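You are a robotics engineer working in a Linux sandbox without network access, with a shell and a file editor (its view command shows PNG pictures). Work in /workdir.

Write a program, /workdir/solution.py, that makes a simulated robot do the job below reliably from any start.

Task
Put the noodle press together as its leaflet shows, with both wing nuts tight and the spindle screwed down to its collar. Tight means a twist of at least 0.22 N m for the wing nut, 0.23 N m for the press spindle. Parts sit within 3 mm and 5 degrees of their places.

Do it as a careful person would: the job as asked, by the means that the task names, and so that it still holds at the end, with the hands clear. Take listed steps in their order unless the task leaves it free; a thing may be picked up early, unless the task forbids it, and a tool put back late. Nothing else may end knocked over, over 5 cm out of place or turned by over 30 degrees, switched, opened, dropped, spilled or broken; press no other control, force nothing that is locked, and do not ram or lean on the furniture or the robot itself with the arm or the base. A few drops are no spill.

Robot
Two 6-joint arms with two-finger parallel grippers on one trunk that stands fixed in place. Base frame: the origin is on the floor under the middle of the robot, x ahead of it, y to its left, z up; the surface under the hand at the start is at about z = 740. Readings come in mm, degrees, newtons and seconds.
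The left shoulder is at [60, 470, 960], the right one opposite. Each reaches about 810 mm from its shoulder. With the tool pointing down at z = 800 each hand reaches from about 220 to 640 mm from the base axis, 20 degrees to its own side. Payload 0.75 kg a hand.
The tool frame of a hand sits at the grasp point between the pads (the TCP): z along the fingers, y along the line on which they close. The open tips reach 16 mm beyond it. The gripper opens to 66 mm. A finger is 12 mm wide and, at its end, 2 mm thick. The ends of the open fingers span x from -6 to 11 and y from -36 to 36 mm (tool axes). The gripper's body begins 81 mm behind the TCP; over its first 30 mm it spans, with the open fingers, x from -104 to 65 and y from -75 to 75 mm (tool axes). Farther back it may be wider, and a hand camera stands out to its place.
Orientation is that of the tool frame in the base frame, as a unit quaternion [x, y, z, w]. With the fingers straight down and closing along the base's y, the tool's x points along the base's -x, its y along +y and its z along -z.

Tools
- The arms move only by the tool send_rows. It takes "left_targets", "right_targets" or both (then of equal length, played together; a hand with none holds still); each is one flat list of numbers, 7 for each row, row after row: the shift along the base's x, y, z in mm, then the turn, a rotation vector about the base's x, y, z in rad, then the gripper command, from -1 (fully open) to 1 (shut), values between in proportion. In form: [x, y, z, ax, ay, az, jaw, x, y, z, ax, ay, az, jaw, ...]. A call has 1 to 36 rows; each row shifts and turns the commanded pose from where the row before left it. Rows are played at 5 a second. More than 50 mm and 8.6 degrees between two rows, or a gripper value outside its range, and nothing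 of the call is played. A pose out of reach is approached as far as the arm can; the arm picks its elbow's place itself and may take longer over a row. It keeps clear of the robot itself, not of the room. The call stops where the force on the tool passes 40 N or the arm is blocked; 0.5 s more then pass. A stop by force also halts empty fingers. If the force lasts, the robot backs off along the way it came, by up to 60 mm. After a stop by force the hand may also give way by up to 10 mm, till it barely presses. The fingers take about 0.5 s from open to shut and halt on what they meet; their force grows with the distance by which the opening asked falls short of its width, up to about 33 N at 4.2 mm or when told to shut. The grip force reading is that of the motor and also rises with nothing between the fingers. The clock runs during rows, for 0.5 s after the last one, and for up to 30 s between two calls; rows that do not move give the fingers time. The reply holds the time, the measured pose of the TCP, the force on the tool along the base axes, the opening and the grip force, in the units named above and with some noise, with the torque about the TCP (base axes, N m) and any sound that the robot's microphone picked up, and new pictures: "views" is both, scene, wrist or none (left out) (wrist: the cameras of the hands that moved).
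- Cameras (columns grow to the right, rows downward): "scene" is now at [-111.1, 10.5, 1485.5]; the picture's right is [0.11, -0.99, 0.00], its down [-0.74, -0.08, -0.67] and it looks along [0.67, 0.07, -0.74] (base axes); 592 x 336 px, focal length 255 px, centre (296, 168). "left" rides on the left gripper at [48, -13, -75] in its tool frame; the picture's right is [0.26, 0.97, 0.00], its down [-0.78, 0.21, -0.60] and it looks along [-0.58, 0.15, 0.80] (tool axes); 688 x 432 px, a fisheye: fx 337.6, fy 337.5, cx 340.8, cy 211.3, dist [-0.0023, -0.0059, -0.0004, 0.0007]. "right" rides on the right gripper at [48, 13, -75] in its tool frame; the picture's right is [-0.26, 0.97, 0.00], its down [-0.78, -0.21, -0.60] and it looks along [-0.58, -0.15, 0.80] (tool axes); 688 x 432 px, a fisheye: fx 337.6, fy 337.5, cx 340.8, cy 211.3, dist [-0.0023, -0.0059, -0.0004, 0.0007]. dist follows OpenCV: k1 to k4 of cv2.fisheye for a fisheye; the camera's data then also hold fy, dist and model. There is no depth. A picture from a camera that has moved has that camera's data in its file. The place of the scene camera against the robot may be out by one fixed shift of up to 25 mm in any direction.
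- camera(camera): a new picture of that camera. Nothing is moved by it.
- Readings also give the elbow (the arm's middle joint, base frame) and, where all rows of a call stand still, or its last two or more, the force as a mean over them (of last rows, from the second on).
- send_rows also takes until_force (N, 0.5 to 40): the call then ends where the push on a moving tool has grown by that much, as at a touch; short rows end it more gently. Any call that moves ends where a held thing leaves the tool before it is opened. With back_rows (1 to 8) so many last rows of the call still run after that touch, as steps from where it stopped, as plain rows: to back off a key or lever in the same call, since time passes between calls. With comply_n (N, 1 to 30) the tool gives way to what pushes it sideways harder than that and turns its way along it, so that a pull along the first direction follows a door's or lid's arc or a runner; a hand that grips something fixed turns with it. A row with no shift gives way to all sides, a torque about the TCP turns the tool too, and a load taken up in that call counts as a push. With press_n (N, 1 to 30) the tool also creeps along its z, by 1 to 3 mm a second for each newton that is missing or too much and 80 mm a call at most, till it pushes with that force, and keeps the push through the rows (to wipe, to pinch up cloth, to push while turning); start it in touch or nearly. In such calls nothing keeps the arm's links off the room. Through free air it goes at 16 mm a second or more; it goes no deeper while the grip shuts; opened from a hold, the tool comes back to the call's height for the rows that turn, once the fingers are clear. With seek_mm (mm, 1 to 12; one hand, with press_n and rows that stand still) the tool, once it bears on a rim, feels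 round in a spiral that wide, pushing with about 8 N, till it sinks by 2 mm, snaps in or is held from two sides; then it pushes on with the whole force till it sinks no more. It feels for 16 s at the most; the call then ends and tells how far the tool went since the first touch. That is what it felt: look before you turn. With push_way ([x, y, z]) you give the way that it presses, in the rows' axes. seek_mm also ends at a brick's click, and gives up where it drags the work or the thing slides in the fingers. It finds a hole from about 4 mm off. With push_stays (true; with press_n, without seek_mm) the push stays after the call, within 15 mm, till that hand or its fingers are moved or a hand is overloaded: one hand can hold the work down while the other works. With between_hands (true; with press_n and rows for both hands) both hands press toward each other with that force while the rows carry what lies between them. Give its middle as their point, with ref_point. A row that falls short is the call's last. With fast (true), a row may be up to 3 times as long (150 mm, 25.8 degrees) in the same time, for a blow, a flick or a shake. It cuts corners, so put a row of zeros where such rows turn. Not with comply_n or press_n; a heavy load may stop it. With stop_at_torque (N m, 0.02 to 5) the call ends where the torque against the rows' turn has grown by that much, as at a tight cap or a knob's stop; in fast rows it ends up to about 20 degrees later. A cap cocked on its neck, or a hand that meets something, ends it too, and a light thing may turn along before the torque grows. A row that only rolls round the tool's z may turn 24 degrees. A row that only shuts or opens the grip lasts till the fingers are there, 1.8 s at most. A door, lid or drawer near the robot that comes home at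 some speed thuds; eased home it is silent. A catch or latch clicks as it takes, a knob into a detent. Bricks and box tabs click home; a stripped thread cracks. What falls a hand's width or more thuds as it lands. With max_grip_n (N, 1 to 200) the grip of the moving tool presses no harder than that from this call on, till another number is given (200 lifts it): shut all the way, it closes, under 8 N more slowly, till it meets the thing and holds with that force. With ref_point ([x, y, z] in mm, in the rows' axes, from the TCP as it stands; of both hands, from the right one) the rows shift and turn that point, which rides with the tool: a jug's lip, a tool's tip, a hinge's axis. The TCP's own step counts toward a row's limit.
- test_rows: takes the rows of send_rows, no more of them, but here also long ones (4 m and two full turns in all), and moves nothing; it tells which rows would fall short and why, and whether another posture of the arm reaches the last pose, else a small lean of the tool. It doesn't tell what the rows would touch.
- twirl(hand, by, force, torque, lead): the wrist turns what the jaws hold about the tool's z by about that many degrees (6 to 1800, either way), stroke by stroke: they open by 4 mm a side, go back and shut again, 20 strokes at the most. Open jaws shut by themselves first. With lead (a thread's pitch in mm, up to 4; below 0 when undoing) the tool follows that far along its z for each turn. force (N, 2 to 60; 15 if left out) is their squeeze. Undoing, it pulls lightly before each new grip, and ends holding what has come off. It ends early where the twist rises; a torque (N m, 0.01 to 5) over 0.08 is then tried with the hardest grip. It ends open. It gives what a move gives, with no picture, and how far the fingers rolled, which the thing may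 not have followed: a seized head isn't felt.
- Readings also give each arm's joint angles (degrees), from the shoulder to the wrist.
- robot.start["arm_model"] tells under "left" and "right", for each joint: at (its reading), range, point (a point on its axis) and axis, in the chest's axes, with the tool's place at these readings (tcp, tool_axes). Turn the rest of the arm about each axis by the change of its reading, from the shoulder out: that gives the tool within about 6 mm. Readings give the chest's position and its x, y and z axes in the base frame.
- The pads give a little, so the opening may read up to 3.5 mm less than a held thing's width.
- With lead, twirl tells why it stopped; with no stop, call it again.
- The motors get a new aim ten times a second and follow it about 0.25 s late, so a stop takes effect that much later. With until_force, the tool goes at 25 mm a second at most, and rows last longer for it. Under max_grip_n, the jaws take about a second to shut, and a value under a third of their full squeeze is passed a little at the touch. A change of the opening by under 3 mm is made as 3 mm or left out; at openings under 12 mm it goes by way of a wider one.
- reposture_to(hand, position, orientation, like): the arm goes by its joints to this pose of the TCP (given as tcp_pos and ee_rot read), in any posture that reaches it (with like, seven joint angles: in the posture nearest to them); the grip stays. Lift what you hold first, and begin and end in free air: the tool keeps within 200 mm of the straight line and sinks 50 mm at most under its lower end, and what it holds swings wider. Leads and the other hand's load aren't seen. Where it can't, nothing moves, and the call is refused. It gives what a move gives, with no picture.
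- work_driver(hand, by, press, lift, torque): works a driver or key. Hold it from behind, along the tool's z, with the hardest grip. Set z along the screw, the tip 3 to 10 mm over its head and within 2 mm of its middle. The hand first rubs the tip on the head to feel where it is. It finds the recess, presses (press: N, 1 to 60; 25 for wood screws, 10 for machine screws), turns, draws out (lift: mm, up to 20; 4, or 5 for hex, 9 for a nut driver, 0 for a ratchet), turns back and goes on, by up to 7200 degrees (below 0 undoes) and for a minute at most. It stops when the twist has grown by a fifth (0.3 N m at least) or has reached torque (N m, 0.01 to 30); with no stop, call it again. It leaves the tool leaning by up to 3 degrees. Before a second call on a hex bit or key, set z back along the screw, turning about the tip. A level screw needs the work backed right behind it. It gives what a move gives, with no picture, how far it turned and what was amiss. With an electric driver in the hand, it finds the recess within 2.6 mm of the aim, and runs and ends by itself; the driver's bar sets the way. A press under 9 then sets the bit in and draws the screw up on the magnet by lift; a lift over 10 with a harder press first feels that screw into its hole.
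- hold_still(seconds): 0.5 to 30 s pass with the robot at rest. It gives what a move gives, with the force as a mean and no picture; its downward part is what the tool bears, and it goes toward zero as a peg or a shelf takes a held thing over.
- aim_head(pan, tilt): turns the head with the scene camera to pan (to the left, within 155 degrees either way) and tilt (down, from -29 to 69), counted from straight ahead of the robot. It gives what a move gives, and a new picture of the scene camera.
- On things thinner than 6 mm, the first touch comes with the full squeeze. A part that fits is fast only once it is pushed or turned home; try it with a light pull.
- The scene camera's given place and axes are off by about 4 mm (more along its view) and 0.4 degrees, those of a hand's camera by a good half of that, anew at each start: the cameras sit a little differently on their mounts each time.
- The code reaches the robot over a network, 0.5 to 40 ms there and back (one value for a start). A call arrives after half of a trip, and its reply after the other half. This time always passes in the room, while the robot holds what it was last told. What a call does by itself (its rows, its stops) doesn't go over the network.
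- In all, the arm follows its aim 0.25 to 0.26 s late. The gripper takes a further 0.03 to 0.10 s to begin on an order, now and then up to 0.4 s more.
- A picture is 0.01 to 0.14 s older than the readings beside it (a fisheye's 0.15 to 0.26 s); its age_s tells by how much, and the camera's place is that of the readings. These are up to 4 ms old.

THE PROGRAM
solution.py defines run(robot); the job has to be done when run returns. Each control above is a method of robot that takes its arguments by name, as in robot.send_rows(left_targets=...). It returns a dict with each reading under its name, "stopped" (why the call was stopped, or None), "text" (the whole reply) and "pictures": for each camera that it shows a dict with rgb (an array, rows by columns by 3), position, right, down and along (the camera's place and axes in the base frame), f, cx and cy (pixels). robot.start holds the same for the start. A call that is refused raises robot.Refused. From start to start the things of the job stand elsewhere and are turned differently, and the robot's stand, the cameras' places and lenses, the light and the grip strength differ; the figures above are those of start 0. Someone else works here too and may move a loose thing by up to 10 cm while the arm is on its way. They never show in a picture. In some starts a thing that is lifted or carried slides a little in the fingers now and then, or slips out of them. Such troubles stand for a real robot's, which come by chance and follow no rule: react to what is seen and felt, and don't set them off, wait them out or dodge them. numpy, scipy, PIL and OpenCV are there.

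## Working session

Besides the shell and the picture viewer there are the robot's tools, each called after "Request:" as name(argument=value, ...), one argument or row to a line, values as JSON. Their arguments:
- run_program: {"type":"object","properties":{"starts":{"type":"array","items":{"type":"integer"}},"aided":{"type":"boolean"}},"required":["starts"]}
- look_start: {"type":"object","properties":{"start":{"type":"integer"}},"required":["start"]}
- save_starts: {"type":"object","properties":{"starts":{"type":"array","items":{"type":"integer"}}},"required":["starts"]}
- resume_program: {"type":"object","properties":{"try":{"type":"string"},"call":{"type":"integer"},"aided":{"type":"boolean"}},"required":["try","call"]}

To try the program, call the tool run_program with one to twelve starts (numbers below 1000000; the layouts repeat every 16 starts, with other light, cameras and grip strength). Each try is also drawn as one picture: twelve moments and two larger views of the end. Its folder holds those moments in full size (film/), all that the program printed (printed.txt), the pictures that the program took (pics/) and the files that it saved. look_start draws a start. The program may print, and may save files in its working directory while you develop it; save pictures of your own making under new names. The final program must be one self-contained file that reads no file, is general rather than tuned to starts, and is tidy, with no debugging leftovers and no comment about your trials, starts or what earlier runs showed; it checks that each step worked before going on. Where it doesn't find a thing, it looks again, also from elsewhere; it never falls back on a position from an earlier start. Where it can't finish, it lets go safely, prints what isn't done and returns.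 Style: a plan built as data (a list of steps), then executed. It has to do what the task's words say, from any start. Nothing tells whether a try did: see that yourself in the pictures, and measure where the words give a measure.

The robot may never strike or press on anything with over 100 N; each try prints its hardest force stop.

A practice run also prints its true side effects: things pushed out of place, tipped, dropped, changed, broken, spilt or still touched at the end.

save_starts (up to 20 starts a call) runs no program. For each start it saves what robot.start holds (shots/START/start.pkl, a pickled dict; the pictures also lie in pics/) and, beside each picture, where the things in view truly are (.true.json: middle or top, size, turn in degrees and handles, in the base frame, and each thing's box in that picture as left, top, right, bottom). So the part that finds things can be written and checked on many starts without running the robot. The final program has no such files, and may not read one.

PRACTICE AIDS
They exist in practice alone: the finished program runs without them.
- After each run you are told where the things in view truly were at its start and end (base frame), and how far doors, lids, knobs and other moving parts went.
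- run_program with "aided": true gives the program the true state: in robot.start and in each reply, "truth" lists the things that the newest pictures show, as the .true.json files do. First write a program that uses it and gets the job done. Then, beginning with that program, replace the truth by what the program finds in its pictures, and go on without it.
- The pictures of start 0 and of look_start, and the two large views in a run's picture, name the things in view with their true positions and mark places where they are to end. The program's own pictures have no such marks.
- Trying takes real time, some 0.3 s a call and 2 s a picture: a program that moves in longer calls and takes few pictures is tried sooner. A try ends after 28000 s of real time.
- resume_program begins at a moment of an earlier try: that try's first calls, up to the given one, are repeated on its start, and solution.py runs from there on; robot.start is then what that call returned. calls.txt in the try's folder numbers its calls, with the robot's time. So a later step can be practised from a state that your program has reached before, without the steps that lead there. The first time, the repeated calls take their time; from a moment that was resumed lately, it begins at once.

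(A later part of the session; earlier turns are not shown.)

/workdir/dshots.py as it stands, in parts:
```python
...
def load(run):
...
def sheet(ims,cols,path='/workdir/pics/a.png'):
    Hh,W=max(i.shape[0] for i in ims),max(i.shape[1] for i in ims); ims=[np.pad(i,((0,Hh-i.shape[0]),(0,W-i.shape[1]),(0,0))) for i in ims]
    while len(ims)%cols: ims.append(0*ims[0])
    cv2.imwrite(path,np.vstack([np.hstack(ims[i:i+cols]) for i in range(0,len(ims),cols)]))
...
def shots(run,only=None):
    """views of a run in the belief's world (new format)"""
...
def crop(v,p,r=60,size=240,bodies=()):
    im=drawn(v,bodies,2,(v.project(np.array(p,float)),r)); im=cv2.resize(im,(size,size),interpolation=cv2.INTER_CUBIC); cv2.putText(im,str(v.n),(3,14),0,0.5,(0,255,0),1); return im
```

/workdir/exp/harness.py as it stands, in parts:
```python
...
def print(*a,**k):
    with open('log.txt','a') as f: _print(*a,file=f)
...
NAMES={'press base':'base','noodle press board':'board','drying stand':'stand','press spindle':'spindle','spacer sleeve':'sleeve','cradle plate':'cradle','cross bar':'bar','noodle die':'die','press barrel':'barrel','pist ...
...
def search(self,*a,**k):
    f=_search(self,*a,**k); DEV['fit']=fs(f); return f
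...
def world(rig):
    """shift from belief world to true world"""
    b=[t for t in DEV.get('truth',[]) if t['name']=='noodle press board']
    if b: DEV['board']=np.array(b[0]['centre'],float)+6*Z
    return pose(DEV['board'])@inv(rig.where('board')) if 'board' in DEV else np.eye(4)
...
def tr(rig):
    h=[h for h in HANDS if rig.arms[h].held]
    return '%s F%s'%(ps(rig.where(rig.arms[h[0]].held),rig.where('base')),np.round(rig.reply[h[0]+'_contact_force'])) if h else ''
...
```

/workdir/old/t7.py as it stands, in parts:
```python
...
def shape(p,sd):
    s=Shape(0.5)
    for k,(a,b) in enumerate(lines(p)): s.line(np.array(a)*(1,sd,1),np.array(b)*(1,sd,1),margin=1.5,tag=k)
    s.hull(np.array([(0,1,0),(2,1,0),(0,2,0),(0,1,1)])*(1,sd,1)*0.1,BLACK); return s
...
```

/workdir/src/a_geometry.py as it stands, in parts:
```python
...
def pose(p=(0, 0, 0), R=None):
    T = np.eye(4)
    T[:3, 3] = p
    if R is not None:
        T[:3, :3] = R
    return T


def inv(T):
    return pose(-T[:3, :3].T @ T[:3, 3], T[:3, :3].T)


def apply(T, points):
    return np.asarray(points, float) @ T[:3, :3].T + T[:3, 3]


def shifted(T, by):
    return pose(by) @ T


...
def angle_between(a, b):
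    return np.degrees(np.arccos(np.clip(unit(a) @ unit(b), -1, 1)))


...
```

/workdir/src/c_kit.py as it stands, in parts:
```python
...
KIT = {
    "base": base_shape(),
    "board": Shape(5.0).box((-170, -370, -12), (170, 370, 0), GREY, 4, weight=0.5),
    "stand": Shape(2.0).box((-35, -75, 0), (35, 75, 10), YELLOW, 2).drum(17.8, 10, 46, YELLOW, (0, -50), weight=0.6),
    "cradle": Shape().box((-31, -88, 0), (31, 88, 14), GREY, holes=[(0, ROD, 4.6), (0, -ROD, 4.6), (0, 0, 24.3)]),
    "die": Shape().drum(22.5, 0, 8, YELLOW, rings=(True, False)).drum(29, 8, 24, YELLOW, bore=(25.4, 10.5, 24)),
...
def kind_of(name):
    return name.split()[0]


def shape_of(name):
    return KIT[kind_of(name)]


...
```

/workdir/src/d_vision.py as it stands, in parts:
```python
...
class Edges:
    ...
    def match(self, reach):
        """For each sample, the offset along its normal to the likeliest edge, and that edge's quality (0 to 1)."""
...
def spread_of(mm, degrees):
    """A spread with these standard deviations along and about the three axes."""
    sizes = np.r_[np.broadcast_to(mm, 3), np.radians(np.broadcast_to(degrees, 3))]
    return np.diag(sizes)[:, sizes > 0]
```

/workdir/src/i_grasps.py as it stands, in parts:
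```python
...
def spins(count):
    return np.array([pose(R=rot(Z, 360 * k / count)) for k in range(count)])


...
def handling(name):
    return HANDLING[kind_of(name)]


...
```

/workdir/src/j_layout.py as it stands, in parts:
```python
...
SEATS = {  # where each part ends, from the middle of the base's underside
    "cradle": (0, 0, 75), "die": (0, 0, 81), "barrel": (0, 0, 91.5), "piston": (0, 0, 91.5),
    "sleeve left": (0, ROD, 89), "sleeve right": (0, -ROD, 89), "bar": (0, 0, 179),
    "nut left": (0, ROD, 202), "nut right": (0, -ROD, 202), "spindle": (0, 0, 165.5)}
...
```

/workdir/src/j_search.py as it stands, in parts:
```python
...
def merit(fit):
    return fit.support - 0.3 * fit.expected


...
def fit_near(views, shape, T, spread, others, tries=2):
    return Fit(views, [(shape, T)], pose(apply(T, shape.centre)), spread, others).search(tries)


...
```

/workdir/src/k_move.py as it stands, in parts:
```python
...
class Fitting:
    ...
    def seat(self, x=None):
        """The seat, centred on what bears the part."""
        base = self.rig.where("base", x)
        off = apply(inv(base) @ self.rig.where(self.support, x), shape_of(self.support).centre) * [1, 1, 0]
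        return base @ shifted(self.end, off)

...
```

Request:
run_program(
  starts=[66,73,74,77,70,65],
  aided=true,
)

```text
start 66: the program ran to its end; ended at 7652 s after 2374 calls; force stops 0; side effects: none; picture: runs/043_start66/film.png
truly, at the start (base frame, mm): cradle plate middle [342.0, 290.0, 759.0], turned -90.0 degrees; noodle die middle [578.0, 184.0, 764.0], turned 144.0 degrees; press barrel middle [572.0, 295.0, 789.0], turned -90.0 degrees; piston middle [512.0, 365.0, 781.0], turned -90.0 degrees; spacer sleeve middle [527.0, -157.0, 807.0], turned -90.0 degrees; spacer sleeve middle [527.0, -207.0, 807.0], turned -90.0 degrees; cross bar middle [432.0, 290.0, 760.0], turned -90.0 degrees; wing nut middle [589.0, -24.0, 760.0], turned -71.0 degrees; wing nut middle [292.0, -44.0, 760.0], turned 84.0 degrees; press spindle middle [527.0, -265.0, 803.0], turned 0.0 degrees; press base middle [457.0, 40.0, 857.0], turned -90.0 degrees; noodle press board middle [457.0, 40.0, 746.0], turned -90.0 degrees; staff t-shirt middle [624.0, 573.0, 784.0], its own corners (two of the hem, then the upper outer ends) [[530.0, 564.0, 744.0], [634.0, 592.0, 742.0], [543.0, 443.0, 752.0], [554.0, 632.0, 741.0]], the middle of its top edge [735.0, 540.0, 745.0], 12% lying open; drying stand middle [527.0, -215.0, 775.0], turned -90.0 degrees
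truly, at the end (base frame, mm): cradle plate middle [456.0, 39.0, 834.0], turned 90.0 degrees; noodle die middle [456.0, 40.0, 845.0], turned 127.0 degrees; press barrel middle [456.0, 41.0, 881.0], turned -90.0 degrees; piston middle [457.0, 41.0, 872.0], turned 105.0 degrees; spacer sleeve middle [456.0, 110.0, 886.0], turned -52.0 degrees; spacer sleeve middle [457.0, -30.0, 886.0], turned 2.0 degrees; cross bar middle [456.0, 41.0, 939.0], turned -90.0 degrees; wing nut middle [457.0, 110.0, 958.0], turned -37.0 degrees; wing nut middle [457.0, -30.0, 958.0], turned 81.0 degrees; press spindle middle [527.0, -265.0, 803.0], turned 0.0 degrees; drying stand middle [527.0, -215.0, 775.0], turned -90.0 degrees; staff t-shirt middle [624.0, 573.0, 784.0], its own corners (two of the hem, then the upper outer ends) [[530.0, 564.0, 744.0], [634.0, 592.0, 742.0], [543.0, 443.0, 752.0], [554.0, 632.0, 741.0]], the middle of its top edge [735.0, 540.0, 745.0], 12% lying open
 [4 #310 the die doesn't sit]
 [4 #540 the die doesn't sit]
 [4 #749 the die doesn't sit]
 [4 #963 the die doesn't sit]
 [4 #1184 the die doesn't sit]
 [12 #1894 the spindle is nowhere to be seen]
 [12 #1967 the spindle is nowhere to be seen]
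 [12 #2036 the spindle is nowhere to be seen]
 [12 #2103 the spindle is nowhere to be seen]
 [12 #2172 the spindle is nowhere to be seen]
 [12 #2242 the spindle is nowhere to be seen]
 [12 #2308 the spindle is nowhere to be seen]
 [12 #2373 the spindle is nowhere to be seen]
FAILED at step 12
sim s by step 0:19 1:96 2:0 3:188 4:3550 5:124 6:102 7:129 8:121 9:122 10:430 11:387 12:2348
real 7945 s, cpu 1242, calls 2374, 664 MB

start 73: the program ran to its end; ended at 4485 s after 1196 calls; force stops 0; side effects: none; picture: runs/043_start73/film.png
truly, at the start (base frame, mm): cradle plate middle [342.0, 190.0, 759.0], turned -90.0 degrees; noodle die middle [572.0, -161.0, 764.0], turned -166.0 degrees; press barrel middle [572.0, 195.0, 789.0], turned -90.0 degrees; piston middle [495.0, 200.0, 781.0], turned 9.0 degrees; spacer sleeve middle [527.0, -257.0, 807.0], turned -90.0 degrees; spacer sleeve middle [527.0, -307.0, 807.0], turned -90.0 degrees; cross bar middle [432.0, 190.0, 760.0], turned -90.0 degrees; wing nut middle [298.0, 60.0, 761.0], turned -7.0 degrees; wing nut middle [363.0, -236.0, 761.0], turned 85.0 degrees; press spindle middle [527.0, -365.0, 803.0], turned 0.0 degrees; press base middle [457.0, -60.0, 857.0], turned -90.0 degrees; noodle press board middle [457.0, -60.0, 746.0], turned -90.0 degrees; drying stand middle [527.0, -315.0, 775.0], turned -90.0 degrees
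truly, at the end (base frame, mm): cradle plate middle [456.0, -61.0, 834.0], turned -90.0 degrees; noodle die middle [457.0, -60.0, 845.0], turned 179.0 degrees; press barrel middle [458.0, -60.0, 881.0], turned 132.0 degrees; piston middle [457.0, -60.0, 872.0], turned 70.0 degrees; spacer sleeve middle [458.0, 10.0, 886.0], turned 17.0 degrees; spacer sleeve middle [457.0, -130.0, 886.0], turned -44.0 degrees; cross bar middle [456.0, -59.0, 939.0], turned -90.0 degrees; wing nut middle [457.0, 10.0, 958.0], turned 26.0 degrees; wing nut middle [457.0, -130.0, 958.0], turned 173.0 degrees; press spindle middle [526.0, -366.0, 803.0], turned 1.0 degrees; drying stand middle [525.0, -316.0, 775.0], turned -89.0 degrees; staff t-shirt middle [624.0, 472.0, 784.0], its own corners (two of the hem, then the upper outer ends) [[530.0, 464.0, 744.0], [634.0, 491.0, 742.0], [543.0, 343.0, 752.0], [554.0, 532.0, 741.0]], the middle of its top edge [735.0, 440.0, 745.0], 12% lying open; folded staff t-shirt middle [457.0, 731.0, 769.0], turned -89.0 degrees; folded staff t-shirt middle [452.0, 725.0, 750.0], turned -91.0 degrees
 [5 #128 no free way for the right arm]
 [10 #340 the nut left has slid in the fingers]
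 [12 #681 the spindle is nowhere to be seen]
 [12 #763 the spindle is nowhere to be seen]
 [12 #835 the spindle is nowhere to be seen]
 [12 #911 the spindle is nowhere to be seen]
 [12 #987 the spindle is nowhere to be seen]
 [12 #1063 the spindle is nowhere to be seen]
 [12 #1127 the spindle is nowhere to be seen]
 [12 #1194 the spindle is nowhere to be seen]
FAILED at step 12
sim s by step 0:20 1:123 2:0 3:109 4:109 5:175 6:97 7:105 8:101 9:119 10:458 11:341 12:2717
real 4994 s, cpu 1016, calls 1196, 634 MB

start 74: the program ran to its end; ended at 3293 s after 1028 calls; force stops 7, the hardest at 50 N; side effects: none; picture: runs/043_start74/film.png
truly, at the start (base frame, mm): cradle plate middle [390.0, 265.0, 759.0], turned -91.0 degrees; noodle die middle [633.0, 8.0, 764.0], turned 62.0 degrees; press barrel middle [622.0, 195.0, 789.0], turned -90.0 degrees; piston middle [507.0, 336.0, 769.0], turned 10.0 degrees; spacer sleeve middle [577.0, -257.0, 807.0], turned -90.0 degrees; spacer sleeve middle [577.0, -307.0, 807.0], turned -90.0 degrees; cross bar middle [482.0, 190.0, 760.0], turned -90.0 degrees; wing nut middle [419.0, -137.0, 761.0], turned -76.0 degrees; wing nut middle [374.0, -289.0, 761.0], turned 121.0 degrees; press spindle middle [577.0, -365.0, 803.0], turned 0.0 degrees; press base middle [507.0, -60.0, 857.0], turned -90.0 degrees; noodle press board middle [507.0, -60.0, 746.0], turned -90.0 degrees
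truly, at the end (base frame, mm): cradle plate middle [507.0, -60.0, 834.0], turned -90.0 degrees; noodle die middle [508.0, -60.0, 845.0], turned 110.0 degrees; press barrel middle [509.0, -60.0, 881.0], turned -48.0 degrees; spacer sleeve middle [508.0, 10.0, 886.0], turned -61.0 degrees; spacer sleeve middle [508.0, -130.0, 886.0], turned -60.0 degrees; cross bar middle [507.0, -59.0, 939.0], turned -90.0 degrees; wing nut middle [507.0, 10.0, 958.0], turned 53.0 degrees; wing nut middle [507.0, -130.0, 958.0], turned 142.0 degrees; press spindle middle [507.0, -59.0, 950.0], turned 50.0 degrees; drying stand middle [619.0, -300.0, 775.0], turned -93.0 degrees
 [12 #703 the spindle is nowhere to be seen]
 [12 #766 there is no way to take the spindle]
 [12 #784 the fingers missed the spindle]
 [12 #868 the fingers missed the spindle]
 [12 #889 the spindle is not where it was]
sim s by step 0:20 1:55 2:0 3:164 4:163 5:112 6:116 7:113 8:107 9:107 10:486 11:342 12:1505
real 4157 s, cpu 468, calls 1028, 632 MB

start 77: the program ran to its end; ended at 587 s after 166 calls; force stops 0; side effects: none; picture: runs/043_start77/film.png
truly, at the start (base frame, mm): cradle plate middle [392.0, 340.0, 759.0], turned -90.0 degrees; noodle die middle [617.0, 261.0, 764.0], turned -11.0 degrees; press barrel middle [583.0, 398.0, 789.0], turned 29.0 degrees; piston middle [509.0, 497.0, 769.0], turned 48.0 degrees; spacer sleeve middle [577.0, -107.0, 807.0], turned -90.0 degrees; spacer sleeve middle [577.0, -157.0, 807.0], turned -90.0 degrees; cross bar middle [482.0, 340.0, 760.0], turned -90.0 degrees; wing nut middle [629.0, -276.0, 761.0], turned -154.0 degrees; wing nut middle [348.0, -55.0, 761.0], turned -55.0 degrees; press spindle middle [577.0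, -215.0, 803.0], turned 0.0 degrees; press base middle [507.0, 90.0, 857.0], turned -90.0 degrees; noodle press board middle [507.0, 90.0, 746.0], turned -90.0 degrees; drying stand middle [577.0, -165.0, 775.0], turned -90.0 degrees
truly, at the end (base frame, mm): cradle plate middle [506.0, 89.0, 834.0], turned 90.0 degrees; noodle die middle [633.0, 66.0, 764.0], turned -159.0 degrees; press barrel middle [583.0, 398.0, 789.0], turned 29.0 degrees; piston middle [509.0, 497.0, 769.0], turned 48.0 degrees; spacer sleeve middle [577.0, -107.0, 807.0], turned -90.0 degrees; spacer sleeve middle [577.0, -157.0, 807.0], turned -90.0 degrees; cross bar middle [482.0, 340.0, 760.0], turned -90.0 degrees; wing nut middle [632.0, -274.0, 760.0], turned -154.0 degrees; wing nut middle [350.0, -58.0, 760.0], turned -55.0 degrees; press spindle middle [577.0, -215.0, 803.0], turned 0.0 degrees
 [4 #95 the die has slipped out of the fingers]
 [4 #117 there is no way to take the die]
 [4 #124 there is no way to take the die]
 [4 #132 there is no way to take the die]
 [4 #140 there is no way to take the die]
 [4 #148 there is no way to take the die]
 [4 #156 there is no way to take the die]
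 [4 #164 there is no way to take the die]
FAILED at step 4
sim s by step 0:22 1:57 2:0 3:167 4:330
real 704 s, cpu 125, calls 166, 373 MB

start 70: the program ran to its end; ended at 3486 s after 1139 calls; force stops 0; side effects: none; picture: runs/043_start70/film.png
truly, at the start (base frame, mm): cradle plate middle [392.0, 190.0, 759.0], turned -90.0 degrees; noodle die middle [638.0, 237.0, 764.0], turned 146.0 degrees; press barrel middle [524.0, 344.0, 777.0], turned 110.0 degrees; piston middle [562.0, 265.0, 781.0], turned -90.0 degrees; spacer sleeve middle [577.0, -257.0, 807.0], turned -90.0 degrees; spacer sleeve middle [577.0, -307.0, 807.0], turned -90.0 degrees; cross bar middle [482.0, 190.0, 760.0], turned -90.0 degrees; wing nut middle [674.0, -343.0, 761.0], turned 84.0 degrees; wing nut middle [648.0, -251.0, 761.0], turned 172.0 degrees; press spindle middle [577.0, -365.0, 803.0], turned 0.0 degrees; press base middle [507.0, -60.0, 857.0], turned -90.0 degrees; noodle press board middle [507.0, -60.0, 746.0], turned -90.0 degrees; drying stand middle [577.0, -315.0, 775.0], turned -90.0 degrees
truly, at the end (base frame, mm): cradle plate middle [525.0, -53.0, 834.0], turned -100.0 degrees; noodle die middle [525.0, -53.0, 845.0], turned 0.0 degrees; press barrel middle [525.0, -53.0, 881.0], turned 145.0 degrees; piston middle [525.0, -52.0, 872.0], turned -55.0 degrees; spacer sleeve middle [537.0, 16.0, 886.0], turned -71.0 degrees; spacer sleeve middle [512.0, -122.0, 886.0], turned 31.0 degrees; cross bar middle [525.0, -53.0, 939.0], turned -101.0 degrees; wing nut middle [512.0, -122.0, 958.0], turned 72.0 degrees; wing nut middle [537.0, 15.0, 958.0], turned 30.0 degrees; press spindle middle [525.0, -53.0, 950.0], turned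 41.0 degrees; drying stand middle [577.0, -315.0, 775.0], turned -90.0 degrees
 [10 #555 the nut left is nowhere to be seen]
 [12 #988 the spindle is nowhere to be seen]
sim s by step 0:22 1:133 2:0 3:97 4:138 5:112 6:95 7:117 8:141 9:118 10:1150 11:553 12:806
real 4410 s, cpu 417, calls 1139, 619 MB

start 65: the program ran to its end; ended at 4224 s after 1191 calls; force stops 0; side effects: none; picture: runs/043_start65/film.png
truly, at the start (base frame, mm): cradle plate middle [242.0, 340.0, 759.0], turned -90.0 degrees; noodle die middle [419.0, 301.0, 764.0], turned 91.0 degrees; press barrel middle [332.0, 516.0, 765.0], turned -6.0 degrees; piston middle [467.0, 412.0, 781.0], turned 126.0 degrees; spacer sleeve middle [427.0, -107.0, 807.0], turned -90.0 degrees; spacer sleeve middle [427.0, -157.0, 807.0], turned -90.0 degrees; cross bar middle [332.0, 340.0, 760.0], turned -90.0 degrees; wing nut middle [240.0, -21.0, 761.0], turned 90.0 degrees; wing nut middle [329.0, -55.0, 761.0], turned 120.0 degrees; press spindle middle [427.0, -215.0, 803.0], turned 0.0 degrees; press base middle [357.0, 90.0, 857.0], turned -90.0 degrees; noodle press board middle [357.0, 90.0, 746.0], turned -90.0 degrees; drying stand middle [427.0, -165.0, 775.0], turned -90.0 degrees; staff t-shirt middle [524.0, 622.0, 784.0], its own corners (two of the hem, then the upper outer ends) [[430.0, 614.0, 744.0], [535.0, 641.0, 742.0], [444.0, 493.0, 752.0], [454.0, 682.0, 741.0]], the middle of its top edge [635.0, 590.0, 745.0], 12% lying open; noodle press leaflet middle [653.0, 194.0, 873.0], turned -88.0 degrees
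truly, at the end (base frame, mm): cradle plate middle [358.0, 89.0, 834.0], turned 90.0 degrees; noodle die middle [359.0, 89.0, 845.0], turned 49.0 degrees; press barrel middle [360.0, 88.0, 881.0], turned 162.0 degrees; piston middle [360.0, 88.0, 872.0], turned -53.0 degrees; spacer sleeve middle [357.0, 160.0, 886.0], turned -40.0 degrees; spacer sleeve middle [358.0, 20.0, 886.0], turned 61.0 degrees; cross bar middle [358.0, 89.0, 939.0], turned -90.0 degrees; wing nut middle [357.0, 160.0, 958.0], turned -68.0 degrees; wing nut middle [357.0, 20.0, 958.0], turned 71.0 degrees; press spindle middle [428.0, -207.0, 803.0], turned 67.0 degrees; drying stand middle [427.0, -160.0, 775.0], turned -90.0 degrees; staff t-shirt middle [524.0, 622.0, 784.0], its own corners (two of the hem, then the upper outer ends) [[430.0, 614.0, 744.0], [535.0, 641.0, 742.0], [444.0, 493.0, 752.0], [454.0, 682.0, 741.0]], the middle of its top edge [635.0, 590.0, 745.0], 12% lying open; press base middle [357.0, 90.0, 857.0], turned -90.0 degrees
 [6 #146 the piston is not where it was]
 [10 #339 the nut left has slipped out of the fingers]
 [10 #366 the nut left has slipped out of the fingers]
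 [10 #393 the nut left has slipped out of the fingers]
 [10 #421 the nut left has slipped out of the fingers]
 [10 #449 the nut left has slipped out of the fingers]
 [12 #811 the spindle is nowhere to be seen]
 [12 #883 the spindle is nowhere to be seen]
 [12 #948 the spindle is nowhere to be seen]
 [12 #1022 the spindle is nowhere to be seen]
 [12 #1068 the spindle is not where it was]
 [12 #1120 the spindle is not where it was]
 [12 #1138 the spindle is not where it was]
 [12 #1190 the spindle is not where it was]
FAILED at step 12
sim s by step 0:21 1:44 2:0 3:164 4:102 5:86 6:178 7:136 8:119 9:117 10:873 11:452 12:1927
real 4913 s, cpu 933, calls 1191, 612 MB
```

```bash
cd /workdir; grep -n "STEP 4" -A75 runs/043_start66/log.txt | grep -v "settle\|look" | cut -c1-170 | head -40; grep "plan_carry PLAN die" runs/043_start66/log.txt | cut -c16-100 | tail -22
```

```text
101:=== STEP 4 set the die in the cradle, cup up
104-    lay die at[578 184 764] t0 err[ 0.4 -0.5  0. ] y144 t0 dz2.5 
105-    examine die True 
106-    plan_carry PLAN die l 0.8 fall0 pt[ 0  0 19] w58 take 10/135 put 10/120 
110-    take width 56.9 grip off [2.5 0.  3.1] [0.  0.4 0. ] 
117-    line_up [-0.2  0.7 12.5] [ 0.4  0.2 -0.4] doubt 0.70 
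119-    enter True feel=False off [ 0.5 -0.5 -1.2] [ 1.4 -0.3  0.2] 
120-    lower [ 0.5 -0.5 -1.2] [ 1.4 -0.3  0.2] 
123-    seen_in_seat die None lost 
127-    hunt die 5/0.31[458  43 827] -38/0.19[461  38 837] 
130-    hunt die 38/0.36[460  41 830] -43/0.11[472  33 778] 
131-    lay die at[458  36 842] t0 err[ 1.1 -1.5 -3.3] y129 t0 dz-0.0 
132-    examine die True (4s)
133-    plan_carry PLAN die l 1.1 fall0 pt[ 0  0 19] w58 take 70/-166 put 70/-165 
137-    take width 56.9 grip off [ 0.3  0.  -0.3] [0. 0. 0.] 
142-    line_up [-0.5  0.7 12.3] [0.3 0.2 0.1] doubt 0.53 
144-    enter False feel=False off [-2.1 -1.   5.1] [-0.1  0.5 -0.3] 
149-    line_up [ 0.4  0.3 12.5] [ 0.2 -0.1  0.1] doubt 0.40 
151-    enter False feel=False off [-3.1 -0.3  6. ] [-0.7  0.9 -0.2] 
156-    line_up [ 0.4  0.2 12.5] [ 0.1 -0.3 -0.2] doubt 0.48 
158-    enter True feel=True off [-2.1 -1.1 -2.1] [ 0.3  0.1 -3.7] 
159-    lower [-2.1 -1.1 -2.1] [ 0.3  0.1 -3.7] 
162-    seen_in_seat die None lost 
166-    hunt die -13/0.24[459  41 858] -83/0.09[452  39 846] (3s)
169-    hunt die 52/0.41[461  40 829] -24/0.18[468  29 784] 
170-    lay die at[459  35 841] t0 err[-0. -3. -4.] y130 t0 dz-0.0 
171-    examine die True (3s)
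172-    plan_carry PLAN die r 1.3 fall0 pt[ 0  0 19] w58 take 70/-165 put 70/-165 
176-    take width 57.2 grip off [0.6 0.  0.6] [ 0.  -0.2  0. ] 
PLAN die r 0.8 fall0 pt[ 0  0 19] w58 take 70/-166 put 70/-165 
PLAN die l 0.8 fall0 pt[ 0  0 19] w58 take 70/-165 put 70/-165 
PLAN die r 0.8 fall0 pt[ 0  0 19] w58 take 70/-165 put 70/-165 
PLAN die r 0.8 fall0 pt[ 0  0 19] w58 take 70/-167 put 70/-165 
PLAN die r 0.8 fall0 pt[ 0  0 19] w58 take 70/-165 put 70/-165 
PLAN die r 1.3 fall0 pt[ 0  0 19] w58 take 70/-165 put 70/-165 
PLAN die l 1.3 fall0 pt[ 0  0 19] w58 take 70/-165 put 70/-165 
PLAN die r 0.8 fall0 pt[ 0  0 19] w58 take 70/-165 put 70/-165 
PLAN die r 0.8 fall0 pt[ 0  0 19] w58 take 70/-163 put 70/-165 
PLAN die r 0.8 fall0 pt[ 0  0 19] w58 take 70/-165 put 70/-165 
PLAN die l 1.3 fall0 pt[ 0  0 19] w58 take 70/-164 put 70/-165 
PLAN die r 0.8 fall0 pt[ 0  0 19] w58 take 70/-165 put 70/-165 
PLAN die r 0.8 fall0 pt[ 0  0 19] w58 take 70/-165 put 70/-165 
PLAN die r 0.8 fall0 pt[ 0  0 19] w58 take 70/-166 put 70/-165 
PLAN die l 1.4 fall0 pt[ 0  0 19] w58 take 70/-165 put 70/-165 
PLAN die r 1.2 fall0 pt[ 0  0 19] w58 take 70/-165 put 70/-165 
PLAN die r 0.8 fall0 pt[ 0  0 19] w58 take 70/-165 put 70/-165 
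PLAN die l 0.8 fall0 pt[ 0  0 19] w58 take 70/-166 put 70/-165 
PLAN die r 0.8 fall0 pt[ 0  0 19] w58 take 70/-165 put 70/-165 
PLAN die l 0.8 fall0 pt[ 0  0 19] w58 take 70/-165 put 70/-165 
PLAN die l 0.8 fall0 pt[ 0  0 19] w58 take 70/-165 put 70/-165 
PLAN die r 1.3 fall0 pt[ 0  0 19] w58 take 70/-164 put 70/-165 
```

```bash
cd /workdir && grep -n "STEP 10" -A62 runs/043_start65/log.txt | grep -v "settle" | sed 's/| base [^|]*//; s/| board [^|]*//' | cut -c1-170 | head -36; grep "PLAN nut left\|take width" runs/043_start65/log.txt | tail -18 | cut -c1-110; grep -n "no free way" -B8 runs/043_start73/log.txt | sed 's/| base [^|]*//; s/| board [^|]*//'| cut -c1-170
```

```text
274:=== STEP 10 screw the first wing nut tight
275- #323 look right 
276- #325 look right 
277-    hunt nut left 74/0.54[226 -20 759] -19/0.22[249  -9 750] (3s)
278-    lay nut left at[239 -19 761] t90 err[-0.6 -0.7  1.1] y90 t90 dz2.5 
279-    examine nut left True (4s)
280-    plan_carry PLAN nut left r 12.0 VIA[ 309 -159  761] pt[-3  7  7] w24 take 0/-35 put 0/-47 (9s)
281- #327 look right | nut left 0.44/73 z0.5 at[241 -19 761] t90 err[ 0.6 -1.3  1. ] y90 t90
282- #329 look right | nut left 0.51/101 z0.6 at[241 -19 761] t90 err[ 0.5 -1.2  0.9] y90 t90
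284-    take width 15.8 grip off [-2.1  0.  -5. ] [-0.  -0.1  0. ] 
285- [10 #339 the nut left has slipped out of the fingers]
286-Setback at 'screw the first wing nut tight': the nut left has slipped out of the fingers.
287- #342 look left 
288- #345 look right 
289- #347 look right 
290- #349 look scene 
291-    hunt nut left 16/0.45[228 -16 760] -18/0.14[ 484 -216  760] (10s)
292- #351 look right 
293- #353 look right 
294-    hunt nut left 54/0.47[227 -16 758] -7/0.27[229 -18 751] 
295-    lay nut left at[240 -15 761] t90 err[-1.1 -0.3  1.3] y92 t90 dz3.0 
296-    examine nut left True (4s)
297-    plan_carry PLAN nut left r 12.0 VIA[ 309 -159  761] pt[-2  6  7] w24 take 0/97 put 0/28 (10s)
298- #356 look right | nut left 0.42/73 z0.7 at[241 -16 761] t90 err[ 0.3 -1.5  1.3] y92 t90
299- #358 look right | nut left 0.50/98 z0.7 at[241 -16 761] t90 err[ 0.4 -1.4  1.2] y92 t90
301- [10 #366 the nut left has slipped out of the fingers]
302-Setback at 'screw the first wing nut tight': the nut left has slipped out of the fingers.
303- #370 look left 
304- #372 look left 
305- #375 look right 
306- #377 look scene 
307-    hunt nut left 36/0.51[231 -17 759] -20/0.17[238 -27 760] (9s)
308- #379 look right 
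309- #381 look right 
310-    hunt nut left 48/0.46[231 -16 759] 40/0.43[231 -16 759] (5s)
311-    lay nut left at[244 -14 761] t90 err[ 0.3 -0.3  1.1] y97 t90 dz2.2 
    take width 6.2 grip off [ 0.4  0.  -3.3] [ 0.  -0.2  0. ] 
    take width 57.4 grip off [-0.2  0.   0.2] [0.  0.2 0. ] 
    take width 48.4 grip off [ 0.3  0.  -0.2] [0. 0. 0.] 
    take width 39.8 grip off [-0.4  0.   1.8] [ 0.  -0.1  0. ] 
    take width 20.0 grip off [ 2.7  0.  -0.9] [0.  0.4 0. ] 
    take width 20.7 grip off [-0.9  0.   2.6] [0.  0.1 0. ] 
    take width 31.7 grip off [-0.4  0.  -3.7] [ 0.  -0.2  0. ] 
    plan_carry PLAN nut left r 12.0 VIA[ 309 -159  761] pt[-3  7  7] w24 take 0/-35 put 0/-47 (9s)
    take width 15.8 grip off [-2.1  0.  -5. ] [-0.  -0.1  0. ] 
    plan_carry PLAN nut left r 12.0 VIA[ 309 -159  761] pt[-2  6  7] w24 take 0/97 put 0/28 (10s)
    plan_carry PLAN nut left r 12.0 VIA[ 308 -159  761] pt[-3  7  7] w24 take 0/67 put 0/-4 (9s)
    plan_carry PLAN nut left r 12.0 VIA[ 306 -160  761] pt[-3  7  7] w24 take 0/134 put 0/57 (10s)
    plan_carry PLAN nut left r 5.7 VIA[ 323 -170  761] pt[-3  7  7] w24 take 0/103 put 21/91 (9s)
    take width 15.6 grip off [-4.3  0.  -7.3] [0.  0.1 0. ] 
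    plan_carry PLAN nut left r 1.6 fall0 pt[ 0  2 16] w39 take 45/34 put 45/-134 
    take width 39.4 grip off [ 5.4  0.  -2.8] [0. 0. 0.] 
    take width 12.1 grip off [-0.9  0.  -4.1] [0.  0.4 0. ] 
    take width 39.4 grip off [ 1.3  0.  -1. ] [-0.  -0.3 -0. ] 
117-    examine barrel True 
118-    plan_carry PLAN barrel l 0.5 fall0 pt[ 0  0 63] w49 take 60/-150 put 60/180 
119- #116 look left | barrel 0.57/70 z1.5 at[570 193 789] t0 err[-2.  -1.7  0.2] y-90 t0
120- #118 look left | barrel 0.55/150 z2.0 at[571 195 789] t0 err[-0.6  0.  -0.1] y-90 t0
121-    settle 1.0|5 1.6|2 1.4|-1
122-    take width 48.3 grip off [0.7 0.  0.6] [0. 0. 0.] 
123- #126 look left | barrel 0.78/132 z0.8 at[457 -59 916] t1 err[ 0.2 -0.2 -1.5] y-123 t0 | die 0.00/0 z0.0 NO at[457 -60 845] t0 err[0.  0.1 0. ] y179 t0
124- #128 look right | barrel 0.67/57 z0.8 at[457 -59 916] t1 err[ 0.  -0.2 -1. ] y-123 t0 | die 0.47/83 z2.1 at[457 -60 844] t0 err[ 0.1 -0.1 -0.8] y179 t0
125: [5 #128 no free way for the right arm]
126:Setback at 'stand the barrel in the die': no free way for the right arm.
```

```bash
cd /workdir && sed -n 113,131p runs/043_start66/log.txt | cut -c1-230; cat > t13.py <<'E'
from dshots import *
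import sys,re
L=open('runs/043_start66/log.txt').read().split('\n'); ns=[]
for i,l in enumerate(L):
    if 'seen_in_seat die' in l: ns+=[int(re.search(r'#(\d+)',x).group(1)) for x in L[i-2:i] if '#' in x]
print(ns)
V=shots('043_start66',ns[:8])
sheet([crop(v,apply(v.things['base'],93*Z),100,330,[(KIT['die'],v.things['base']@pose(81*Z))] if k>=4 else []) for k,v in enumerate(V.values())],4)
E
python3 t13.py
```

```text
    settle 0.6|15 0.7|-4 1.9|4 1.7|-1 1.5|-1
 #115 look right | base 0.74/146 z0.8 | die 0.49/74 z0.5 at[454  39 856] t0 err[ 0.3 -0.1 -1.7] y129 t1 | cradle 0.65/248 z0.6 at[457  39 832] t0 err[ 0.5 -0.5 -1.5] y90 t0
    settle 2.2|-2 1.7|3 1.9|-2 0.3|-1
 #119 look right | base 0.76/151 z0.6 | die 0.45/68 z0.4 at[456  39 857] t0 err[ 1.1 -0.9 -1.5] y128 t2 | cradle 0.65/258 z0.4 at[457  39 832] t0 err[ 0.6 -0.5 -1.6] y90 t0
    line_up [-0.2  0.7 12.5] [ 0.4  0.2 -0.4] doubt 0.70 
 #121 look right | base 0.76/150 z0.4 | die 0.48/51 z1.0 at[457  38 844] t1 err[ 0.3 -0.8 -2.2] y129 t2 | cradle 0.69/201 z0.4 at[457  38 832] t0 err[ 0.6 -0.5 -1.6] y90 t0
    enter True feel=False off [ 0.5 -0.5 -1.2] [ 1.4 -0.3  0.2] 
    lower [ 0.5 -0.5 -1.2] [ 1.4 -0.3  0.2] 
 #127 look left | base 0.67/195 z1.5 | board 0.00/0 z0.0 NO
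 #130 look left | base 0.74/199 z1.2 | board 0.70/46 z0.8
    seen_in_seat die None lost 
 #132 look left | base 0.62/151 z0.8 | board 0.74/58 z1.4
 #136 look right | base 0.71/256 z1.4 | board 0.66/42 z0.8
 #138 look scene | base 0.60/54 z0.1 | board 0.70/58 z0.6
    hunt die 5/0.31[458  43 827] -38/0.19[461  38 837] 
 #140 look left | base 0.62/168 z1.9 | board 0.61/34 z0.9
 #142 look left | base 0.55/132 z0.7 | board 0.53/19 z0.5 NO
    hunt die 38/0.36[460  41 830] -43/0.11[472  33 778] 
    lay die at[458  36 842] t0 err[ 1.1 -1.5 -3.3] y129 t0 dz-0.0 
[127, 130, 186, 189, 230, 233, 272, 275, 318, 321, 369, 372, 414, 417, 463, 466, 504, 507, 548, 551, 589, 592, 631, 634, 672, 675, 713, 716, 757, 760, 802, 805, 841, 844, 885, 888, 927, 930, 971, 974, 1013, 1016, 1066, 1069, 1110, 1113, 1149, 1152, 1192, 1195, 1233, 1236, 1272, 1275, 1314]
```

View /workdir/pics/a.png

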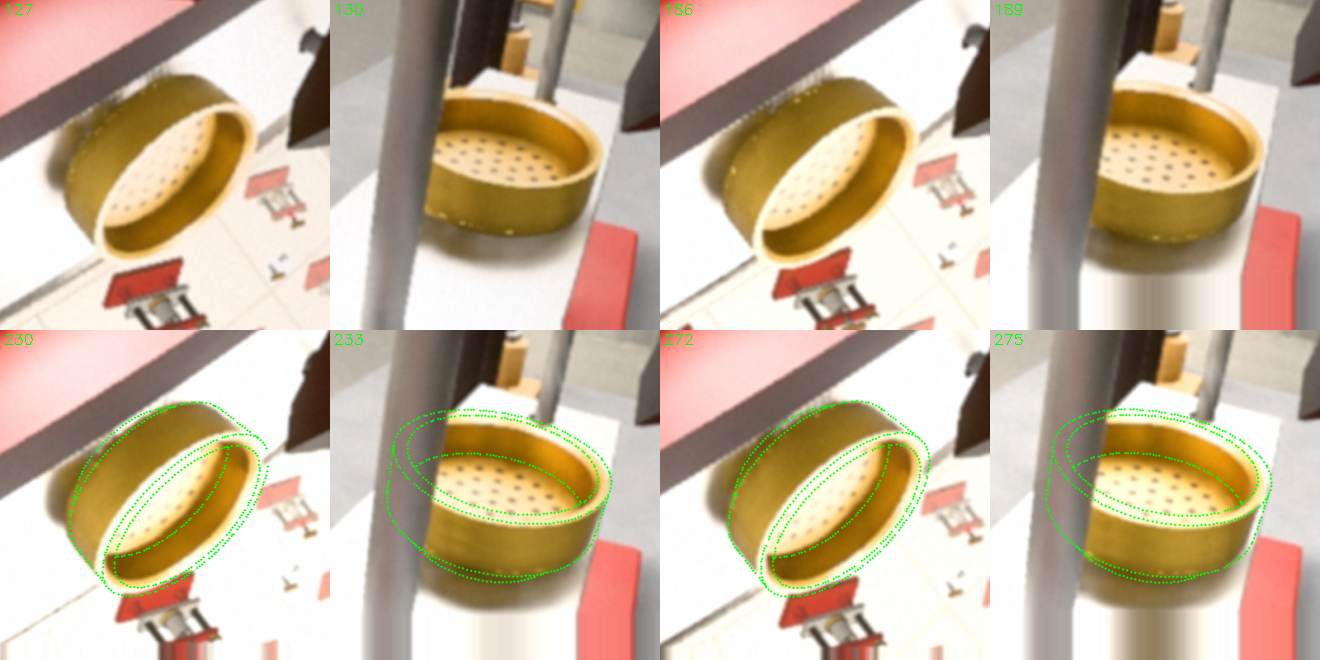

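```bash
cd /workdir && cat > t14.py <<'E'
from dshots import *
import sys,re
out=[]
for run in sys.argv[2:]:
    run=run.split('/')[-1]; L=open('runs/%s/log.txt'%run).read().split('\n'); cases=[]
    for i,l in enumerate(L):
        m=re.match(r'\s+seen_in_seat (\w+(?: left| right)?) ',l)
        if m:
            ns=[]
            for x in L[i-1:i-3:-1]:
                if re.match(r' #\d+ look \w+ \| base [^|]*\| board [^|]*$',x): ns.insert(0,int(x.split()[0][1:]))
                else: break
            if ns and sum(c[0]==m.group(1) for c in cases)<4: cases.append((m.group(1),ns,'None' in l))
    V=shots(run,[n for c in cases for n in c[1]])
    for name,ns,failed in cases:
        views=[V[n] for n in ns]; v=views[-1]; seat=v.things['base']@pose(SEATS[name]); shape=shape_of(name); how=handling(name)
        others=[(shape_of(n),T) for n,T in v.things.items() if n!=name]
        c=apply(v.world@seat,shape.centre); tr=sorted([np.array(t['centre'])-c for w in views for t in w.truth if NAMES.get(t['name'])==kind_of(name)],key=np.linalg.norm)
        turned=[np.eye(4)] if how.turns>2 or how.span else spins(12)[:6]; rises,blur=np.arange(0,how.entry+10,20),7
        if name=='piston': rises,blur=np.r_[0,42:80:7],2.5
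        row=[]
        for lat in (0.8,2.0):
          for vs in [views[:1]]+([views,views[1:]] if len(views)>1 else []):
            sp=spread_of((lat,lat,blur),(2,2,0.5 if len(turned)==1 else 10))
            b=max((fit_near(vs,shape,shifted(seat@s,r*Z),sp,others) for r in rises for s in turned),key=merit); o=inv(seat)@b.pose
            row.append((lat,len(vs),b.share,merit(b),o[:3,3],angle_between(o[:3,2],Z)))
        out.append((run,name,ns,failed,tr[0] if tr else None,row))
pickle.dump(out,open(sys.argv[1],'wb'))
E
(python3 t14.py s1.pkl runs/043_* runs/039_* & python3 t14.py s2.pkl runs/040_* runs/041_*; wait); cat > t15.py <<'E'
import pickle,numpy as np
np.set_printoptions(precision=1,suppress=True,linewidth=220)
R=pickle.load(open('s1.pkl','rb'))+pickle.load(open('s2.pkl','rb'))
for kind in 'cradle die barrel piston sleeve bar nut spindle'.split():
    for lat in (0.8,2.0):
        A=np.array([[x[2],x[3],x[4][2]-r[4][2],x[5],np.hypot(*x[4][:2])] for r in R if r[1].startswith(kind) and r[4] is not None and np.linalg.norm(r[4])<12 for x in [[y for y in r[5] if y[0]==lat][0]]])
        print(kind,lat,len(A),'share',(100*np.sort(A[:,0])[[0,1,2,len(A)//2]]).round(),'merit',np.sort(A[:,1])[:3],'dz',np.sort(A[:,2])[[0,1,-2,-1]],'tilt %.1f lat %.1f'%(A[:,3].max(),A[:,4].max()))
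for r in R:
    if len(r[2])>1: print(r[0],r[1],r[3],r[4],' | '.join('%.2f/%.0f z%.0f'%(x[2],x[3],x[4][2]) for x in r[5]))
E
python3 t15.py
```

```text
cradle 0.8 21 share [57. 58. 59. 65.] merit [115.2 116.2 122.5] dz [-3.  -2.4 -1.2 -1.2] tilt 0.9 lat 1.5
cradle 2.0 21 share [56. 57. 60. 66.] merit [108.9 117.3 120.1] dz [-3.  -2.7 -1.5 -1.4] tilt 0.8 lat 2.0
die 0.8 25 share [15. 20. 20. 38.] merit [-48.  -31.6 -30.3] dz [-3.8 -3.4  5.8  6. ] tilt 8.7 lat 2.0
die 2.0 25 share [20. 22. 22. 38.] merit [-30.  -24.6 -22.2] dz [-3.9 -3.8  5.5  5.8] tilt 4.1 lat 3.2
barrel 0.8 19 share [51. 57. 58. 63.] merit [33.7 37.5 39.6] dz [-3.9 -3.6 -1.3 -1.2] tilt 3.1 lat 3.4
barrel 2.0 19 share [55. 57. 57. 62.] merit [33.7 35.3 40.1] dz [-3.9 -3.6 -1.4 -1.2] tilt 1.6 lat 3.2
piston 0.8 23 share [36. 38. 43. 51.] merit [4.4 4.5 6.7] dz [-4.4 -3.6 27.5 28. ] tilt 4.8 lat 0.7
piston 2.0 23 share [39. 40. 41. 51.] merit [ 5.4  7.7 10. ] dz [-2.6 -2.6 30.9 31.3] tilt 2.7 lat 7.2
sleeve 0.8 34 share [63. 63. 64. 76.] merit [48.4 49.6 51.4] dz [-2.4 -2.3 -0.9 -0.8] tilt 0.9 lat 1.0
sleeve 2.0 34 share [63. 63. 64. 76.] merit [48.5 48.9 51.4] dz [-2.4 -2.3 -0.6 -0.4] tilt 1.0 lat 1.4
bar 0.8 35 share [51. 56. 57. 64.] merit [33.7 37.5 39.6] dz [-3.9 -3.6 -0.9 -0.4] tilt 3.1 lat 3.4
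bar 2.0 35 share [47. 55. 56. 64.] merit [33.7 35.3 40.1] dz [-3.9 -3.6 -0.8  2.2] tilt 5.5 lat 3.5
nut 0.8 71 share [ 0.  0.  0. 48.] merit [-3.7  0.   0. ] dz [-2.2 -2.2  0.3  2.3] tilt 2.8 lat 0.6
nut 2.0 71 share [ 0.  0.  0. 49.] merit [-3.1  0.   0. ] dz [-2.4 -2.2  0.3  2.3] tilt 1.9 lat 1.4
spindle 0.8 29 share [31. 37. 38. 44.] merit [ 3.6 11.9 14.7] dz [-1.6 -1.5  0.6  1.4] tilt 2.2 lat 1.7
spindle 2.0 29 share [32. 38. 38. 45.] merit [ 4.  12.4 16.5] dz [-1.8 -1.7  0.9  1.6] tilt 2.5 lat 2.1
043_start65 die False [ 2.  -1.7 -0. ] 0.30/2 z-3 | 0.30/2 z-3 | 0.39/22 z-1 | 0.38/19 z-4 | 0.31/6 z-3 | 0.31/3 z-2
043_start65 nut right False [-0.1  0.1 -7.3] 0.26/-4 z-9 | 0.33/9 z-9 | 0.43/16 z-9 | 0.26/-3 z-9 | 0.33/9 z-9 | 0.43/16 z-9
043_start66 die True [ 0.1 -1.1 -0. ] 0.32/7 z-3 | 0.28/-7 z-3 | 0.34/11 z-1 | 0.32/5 z-4 | 0.30/1 z-3 | 0.31/3 z-3
043_start66 die True [ 1.4 -0.8 -0. ] 0.25/-12 z-2 | 0.28/-7 z-3 | 0.23/-13 z-3 | 0.34/11 z-3 | 0.29/-1 z-3 | 0.24/-11 z-3
043_start66 die True [-0.3 -0.1 -0. ] 0.31/3 z-3 | 0.28/-8 z-3 | 0.25/-9 z-3 | 0.33/9 z-4 | 0.28/-7 z-3 | 0.26/-7 z-3
043_start66 die True [ 0.8  0.8 -0. ] 0.28/-4 z-3 | 0.28/-9 z-3 | 0.27/-5 z-4 | 0.31/4 z-4 | 0.28/-9 z-4 | 0.29/1 z-4
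043_start70 nut left True [28.1  4.9 -2.3] 0.12/-24 z28 | 0.09/-56 z6 | 0.15/-19 z6 | 0.11/-24 z28 | 0.13/-49 z4 | 0.20/-14 z5
043_start70 nut left False [ 0.  -0.3 -2.3] 0.00/0 z0 | 0.55/37 z-3 | 0.55/37 z-3 | 0.00/0 z0 | 0.54/35 z-3 | 0.54/35 z-3
043_start77 die True [125.6 -23.5 -81. ] 0.04/-50 z-16 | 0.05/-85 z-17 | 0.02/-37 z-17 | 0.02/-54 z-13 | 0.07/-75 z-17 | 0.03/-37 z-17
039_start32 piston True [-0.8 -1.9 -0.3] 0.48/9 z0 | 0.50/19 z-1 | 0.47/9 z-2 | 0.41/20 z30 | 0.55/23 z-2 | 0.49/28 z30
039_start32 piston True [-1.  -2.  -0.3] 0.48/10 z-0 | 0.53/17 z-1 | 0.38/5 z-2 | 0.40/19 z30 | 0.57/22 z-2 | 0.47/23 z32
039_start32 piston True [-1.4 -2.4 -0.3] 0.51/11 z-0 | 0.48/17 z-2 | 0.43/7 z-2 | 0.43/22 z30 | 0.54/22 z-3 | 0.47/26 z30
039_start32 piston True [-0.9 -1.8 -0.3] 0.45/8 z-0 | 0.49/16 z-1 | 0.39/5 z-1 | 0.44/24 z30 | 0.57/22 z-2 | 0.46/22 z33
039_start35 die False [ 2.  1. -0.] 0.25/-14 z-0 | 0.37/35 z-2 | 0.50/34 z-2 | 0.32/6 z-1 | 0.38/42 z-2 | 0.51/36 z-2
039_start38 piston False [-0.2 -0.1 -0.3] 0.52/11 z-3 | 0.58/23 z-4 | 0.58/11 z-3 | 0.50/10 z-2 | 0.59/23 z-4 | 0.56/10 z-2
039_start38 nut left False [-0.2 -0.  -0.3] 0.00/0 z0 | 0.51/37 z-1 | 0.51/37 z-1 | 0.00/0 z0 | 0.52/39 z-2 | 0.52/39 z-2
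039_start40 piston False [ 0.5  0.8 -0.3] 0.56/11 z-3 | 0.62/25 z-3 | 0.64/16 z-2 | 0.51/10 z-2 | 0.62/25 z-2 | 0.50/36 z32
039_start44 piston False [-0.3  0.3 -0.3] 0.61/15 z-3 | 0.63/27 z-4 | 0.65/14 z-3 | 0.62/15 z-2 | 0.63/27 z-4 | 0.48/24 z32
039_start47 nut left False [-1.3 -0.2 -0.2] 0.00/0 z0 | 0.49/34 z-1 | 0.49/34 z-1 | 0.00/0 z0 | 0.49/33 z-1 | 0.49/33 z-1
040_start32 piston False [-2.2  0.7 -0.3] 0.38/5 z-2 | 0.55/21 z-3 | 0.58/14 z-4 | 0.60/12 z-1 | 0.58/23 z-2 | 0.44/22 z30
040_start50 piston False [ 1.9 -2.6 -0.3] 0.43/7 z0 | 0.53/18 z-0 | 0.53/11 z0 | 0.49/32 z31 | 0.57/20 z-1 | 0.41/20 z31
040_start50 piston False [ 0.9 -2.5 -0.3] 0.51/10 z0 | 0.50/19 z-0 | 0.48/9 z0 | 0.44/23 z31 | 0.53/21 z-1 | 0.43/25 z32
040_start50 piston False [ 0.2 -3.3 -0.3] 0.47/20 z27 | 0.46/15 z0 | 0.37/5 z1 | 0.47/27 z31 | 0.53/21 z-1 | 0.46/29 z32
040_start50 piston False [ 0.2 -3.5 -0.3] 0.50/23 z28 | 0.45/14 z1 | 0.39/6 z1 | 0.52/34 z31 | 0.53/21 z-1 | 0.45/29 z32
040_start55 piston False [-3.2 -0.1 -0.3] 0.47/7 z-1 | 0.57/11 z-5 | 0.03/-4 z-0 | 0.48/8 z-0 | 0.51/10 z-4 | 0.11/-2 z-0
040_start55 spindle False [-0.8  1.  -4.5] 0.31/4 z-5 | 0.43/44 z-6 | 0.53/46 z-5 | 0.32/4 z-5 | 0.42/43 z-5 | 0.53/45 z-5
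040_start61 piston False [-1.2  0.2 -0.3] 0.56/12 z-2 | 0.69/22 z-3 | 0.54/12 z-2 | 0.55/12 z-1 | 0.69/21 z-3 | 0.49/28 z30
041_start50 die True [ 6.  -1.7  6. ] 0.20/-32 z12 | 0.15/-56 z-7 | 0.09/-43 z-6 | 0.20/-30 z10 | 0.20/-37 z-7 | 0.13/-38 z-5
041_start50 die True [ 5.9 -1.8  6. ] 0.15/-48 z9 | 0.17/-50 z-7 | 0.11/-42 z-6 | 0.22/-22 z11 | 0.20/-62 z9 | 0.11/-45 z-4
041_start50 die True [ 6.  -1.8  6. ] 0.20/-30 z12 | 0.16/-52 z-7 | 0.09/-46 z-7 | 0.22/-25 z12 | 0.19/-66 z9 | 0.12/-42 z-5
041_start50 sleeve left True [ 120.3  -61.7 -124. ] 0.03/-12 z125 | 0.06/-15 z128 | 0.13/-3 z130 | 0.21/-10 z58 | 0.06/-18 z125 | 0.12/-3 z130
041_start57 piston True [ 192.8 -149.9 -112.3] 0.01/-12 z0 | 0.01/-22 z0 | 0.18/-10 z66 | 0.37/15 z32 | 0.09/-13 z0 | 0.51/32 z35
041_start57 piston True [ 192.8 -149.8 -112.3] 0.01/-12 z0 | 0.01/-22 z0 | 0.01/-10 z-0 | 0.45/28 z31 | 0.00/-12 z-0 | 0.49/30 z35
041_start57 sleeve right True [  0.6 139.7   0. ] 0.16/-9 z126 | 0.10/-31 z126 | 0.06/-22 z80 | 0.37/13 z36 | 0.28/-4 z36 | 0.20/-17 z39
041_start57 nut right False [-0.2  0.2 -0.2] 0.00/0 z0 | 0.67/66 z-1 | 0.67/66 z-1 | 0.00/0 z0 | 0.70/70 z-2 | 0.70/70 z-2
041_start59 sleeve left True [ 10.7 -22.8   0. ] 0.33/6 z4 | 0.08/-19 z124 | 0.13/-6 z124 | 0.32/4 z2 | 0.26/-9 z-4 | 0.26/-1 z92
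```

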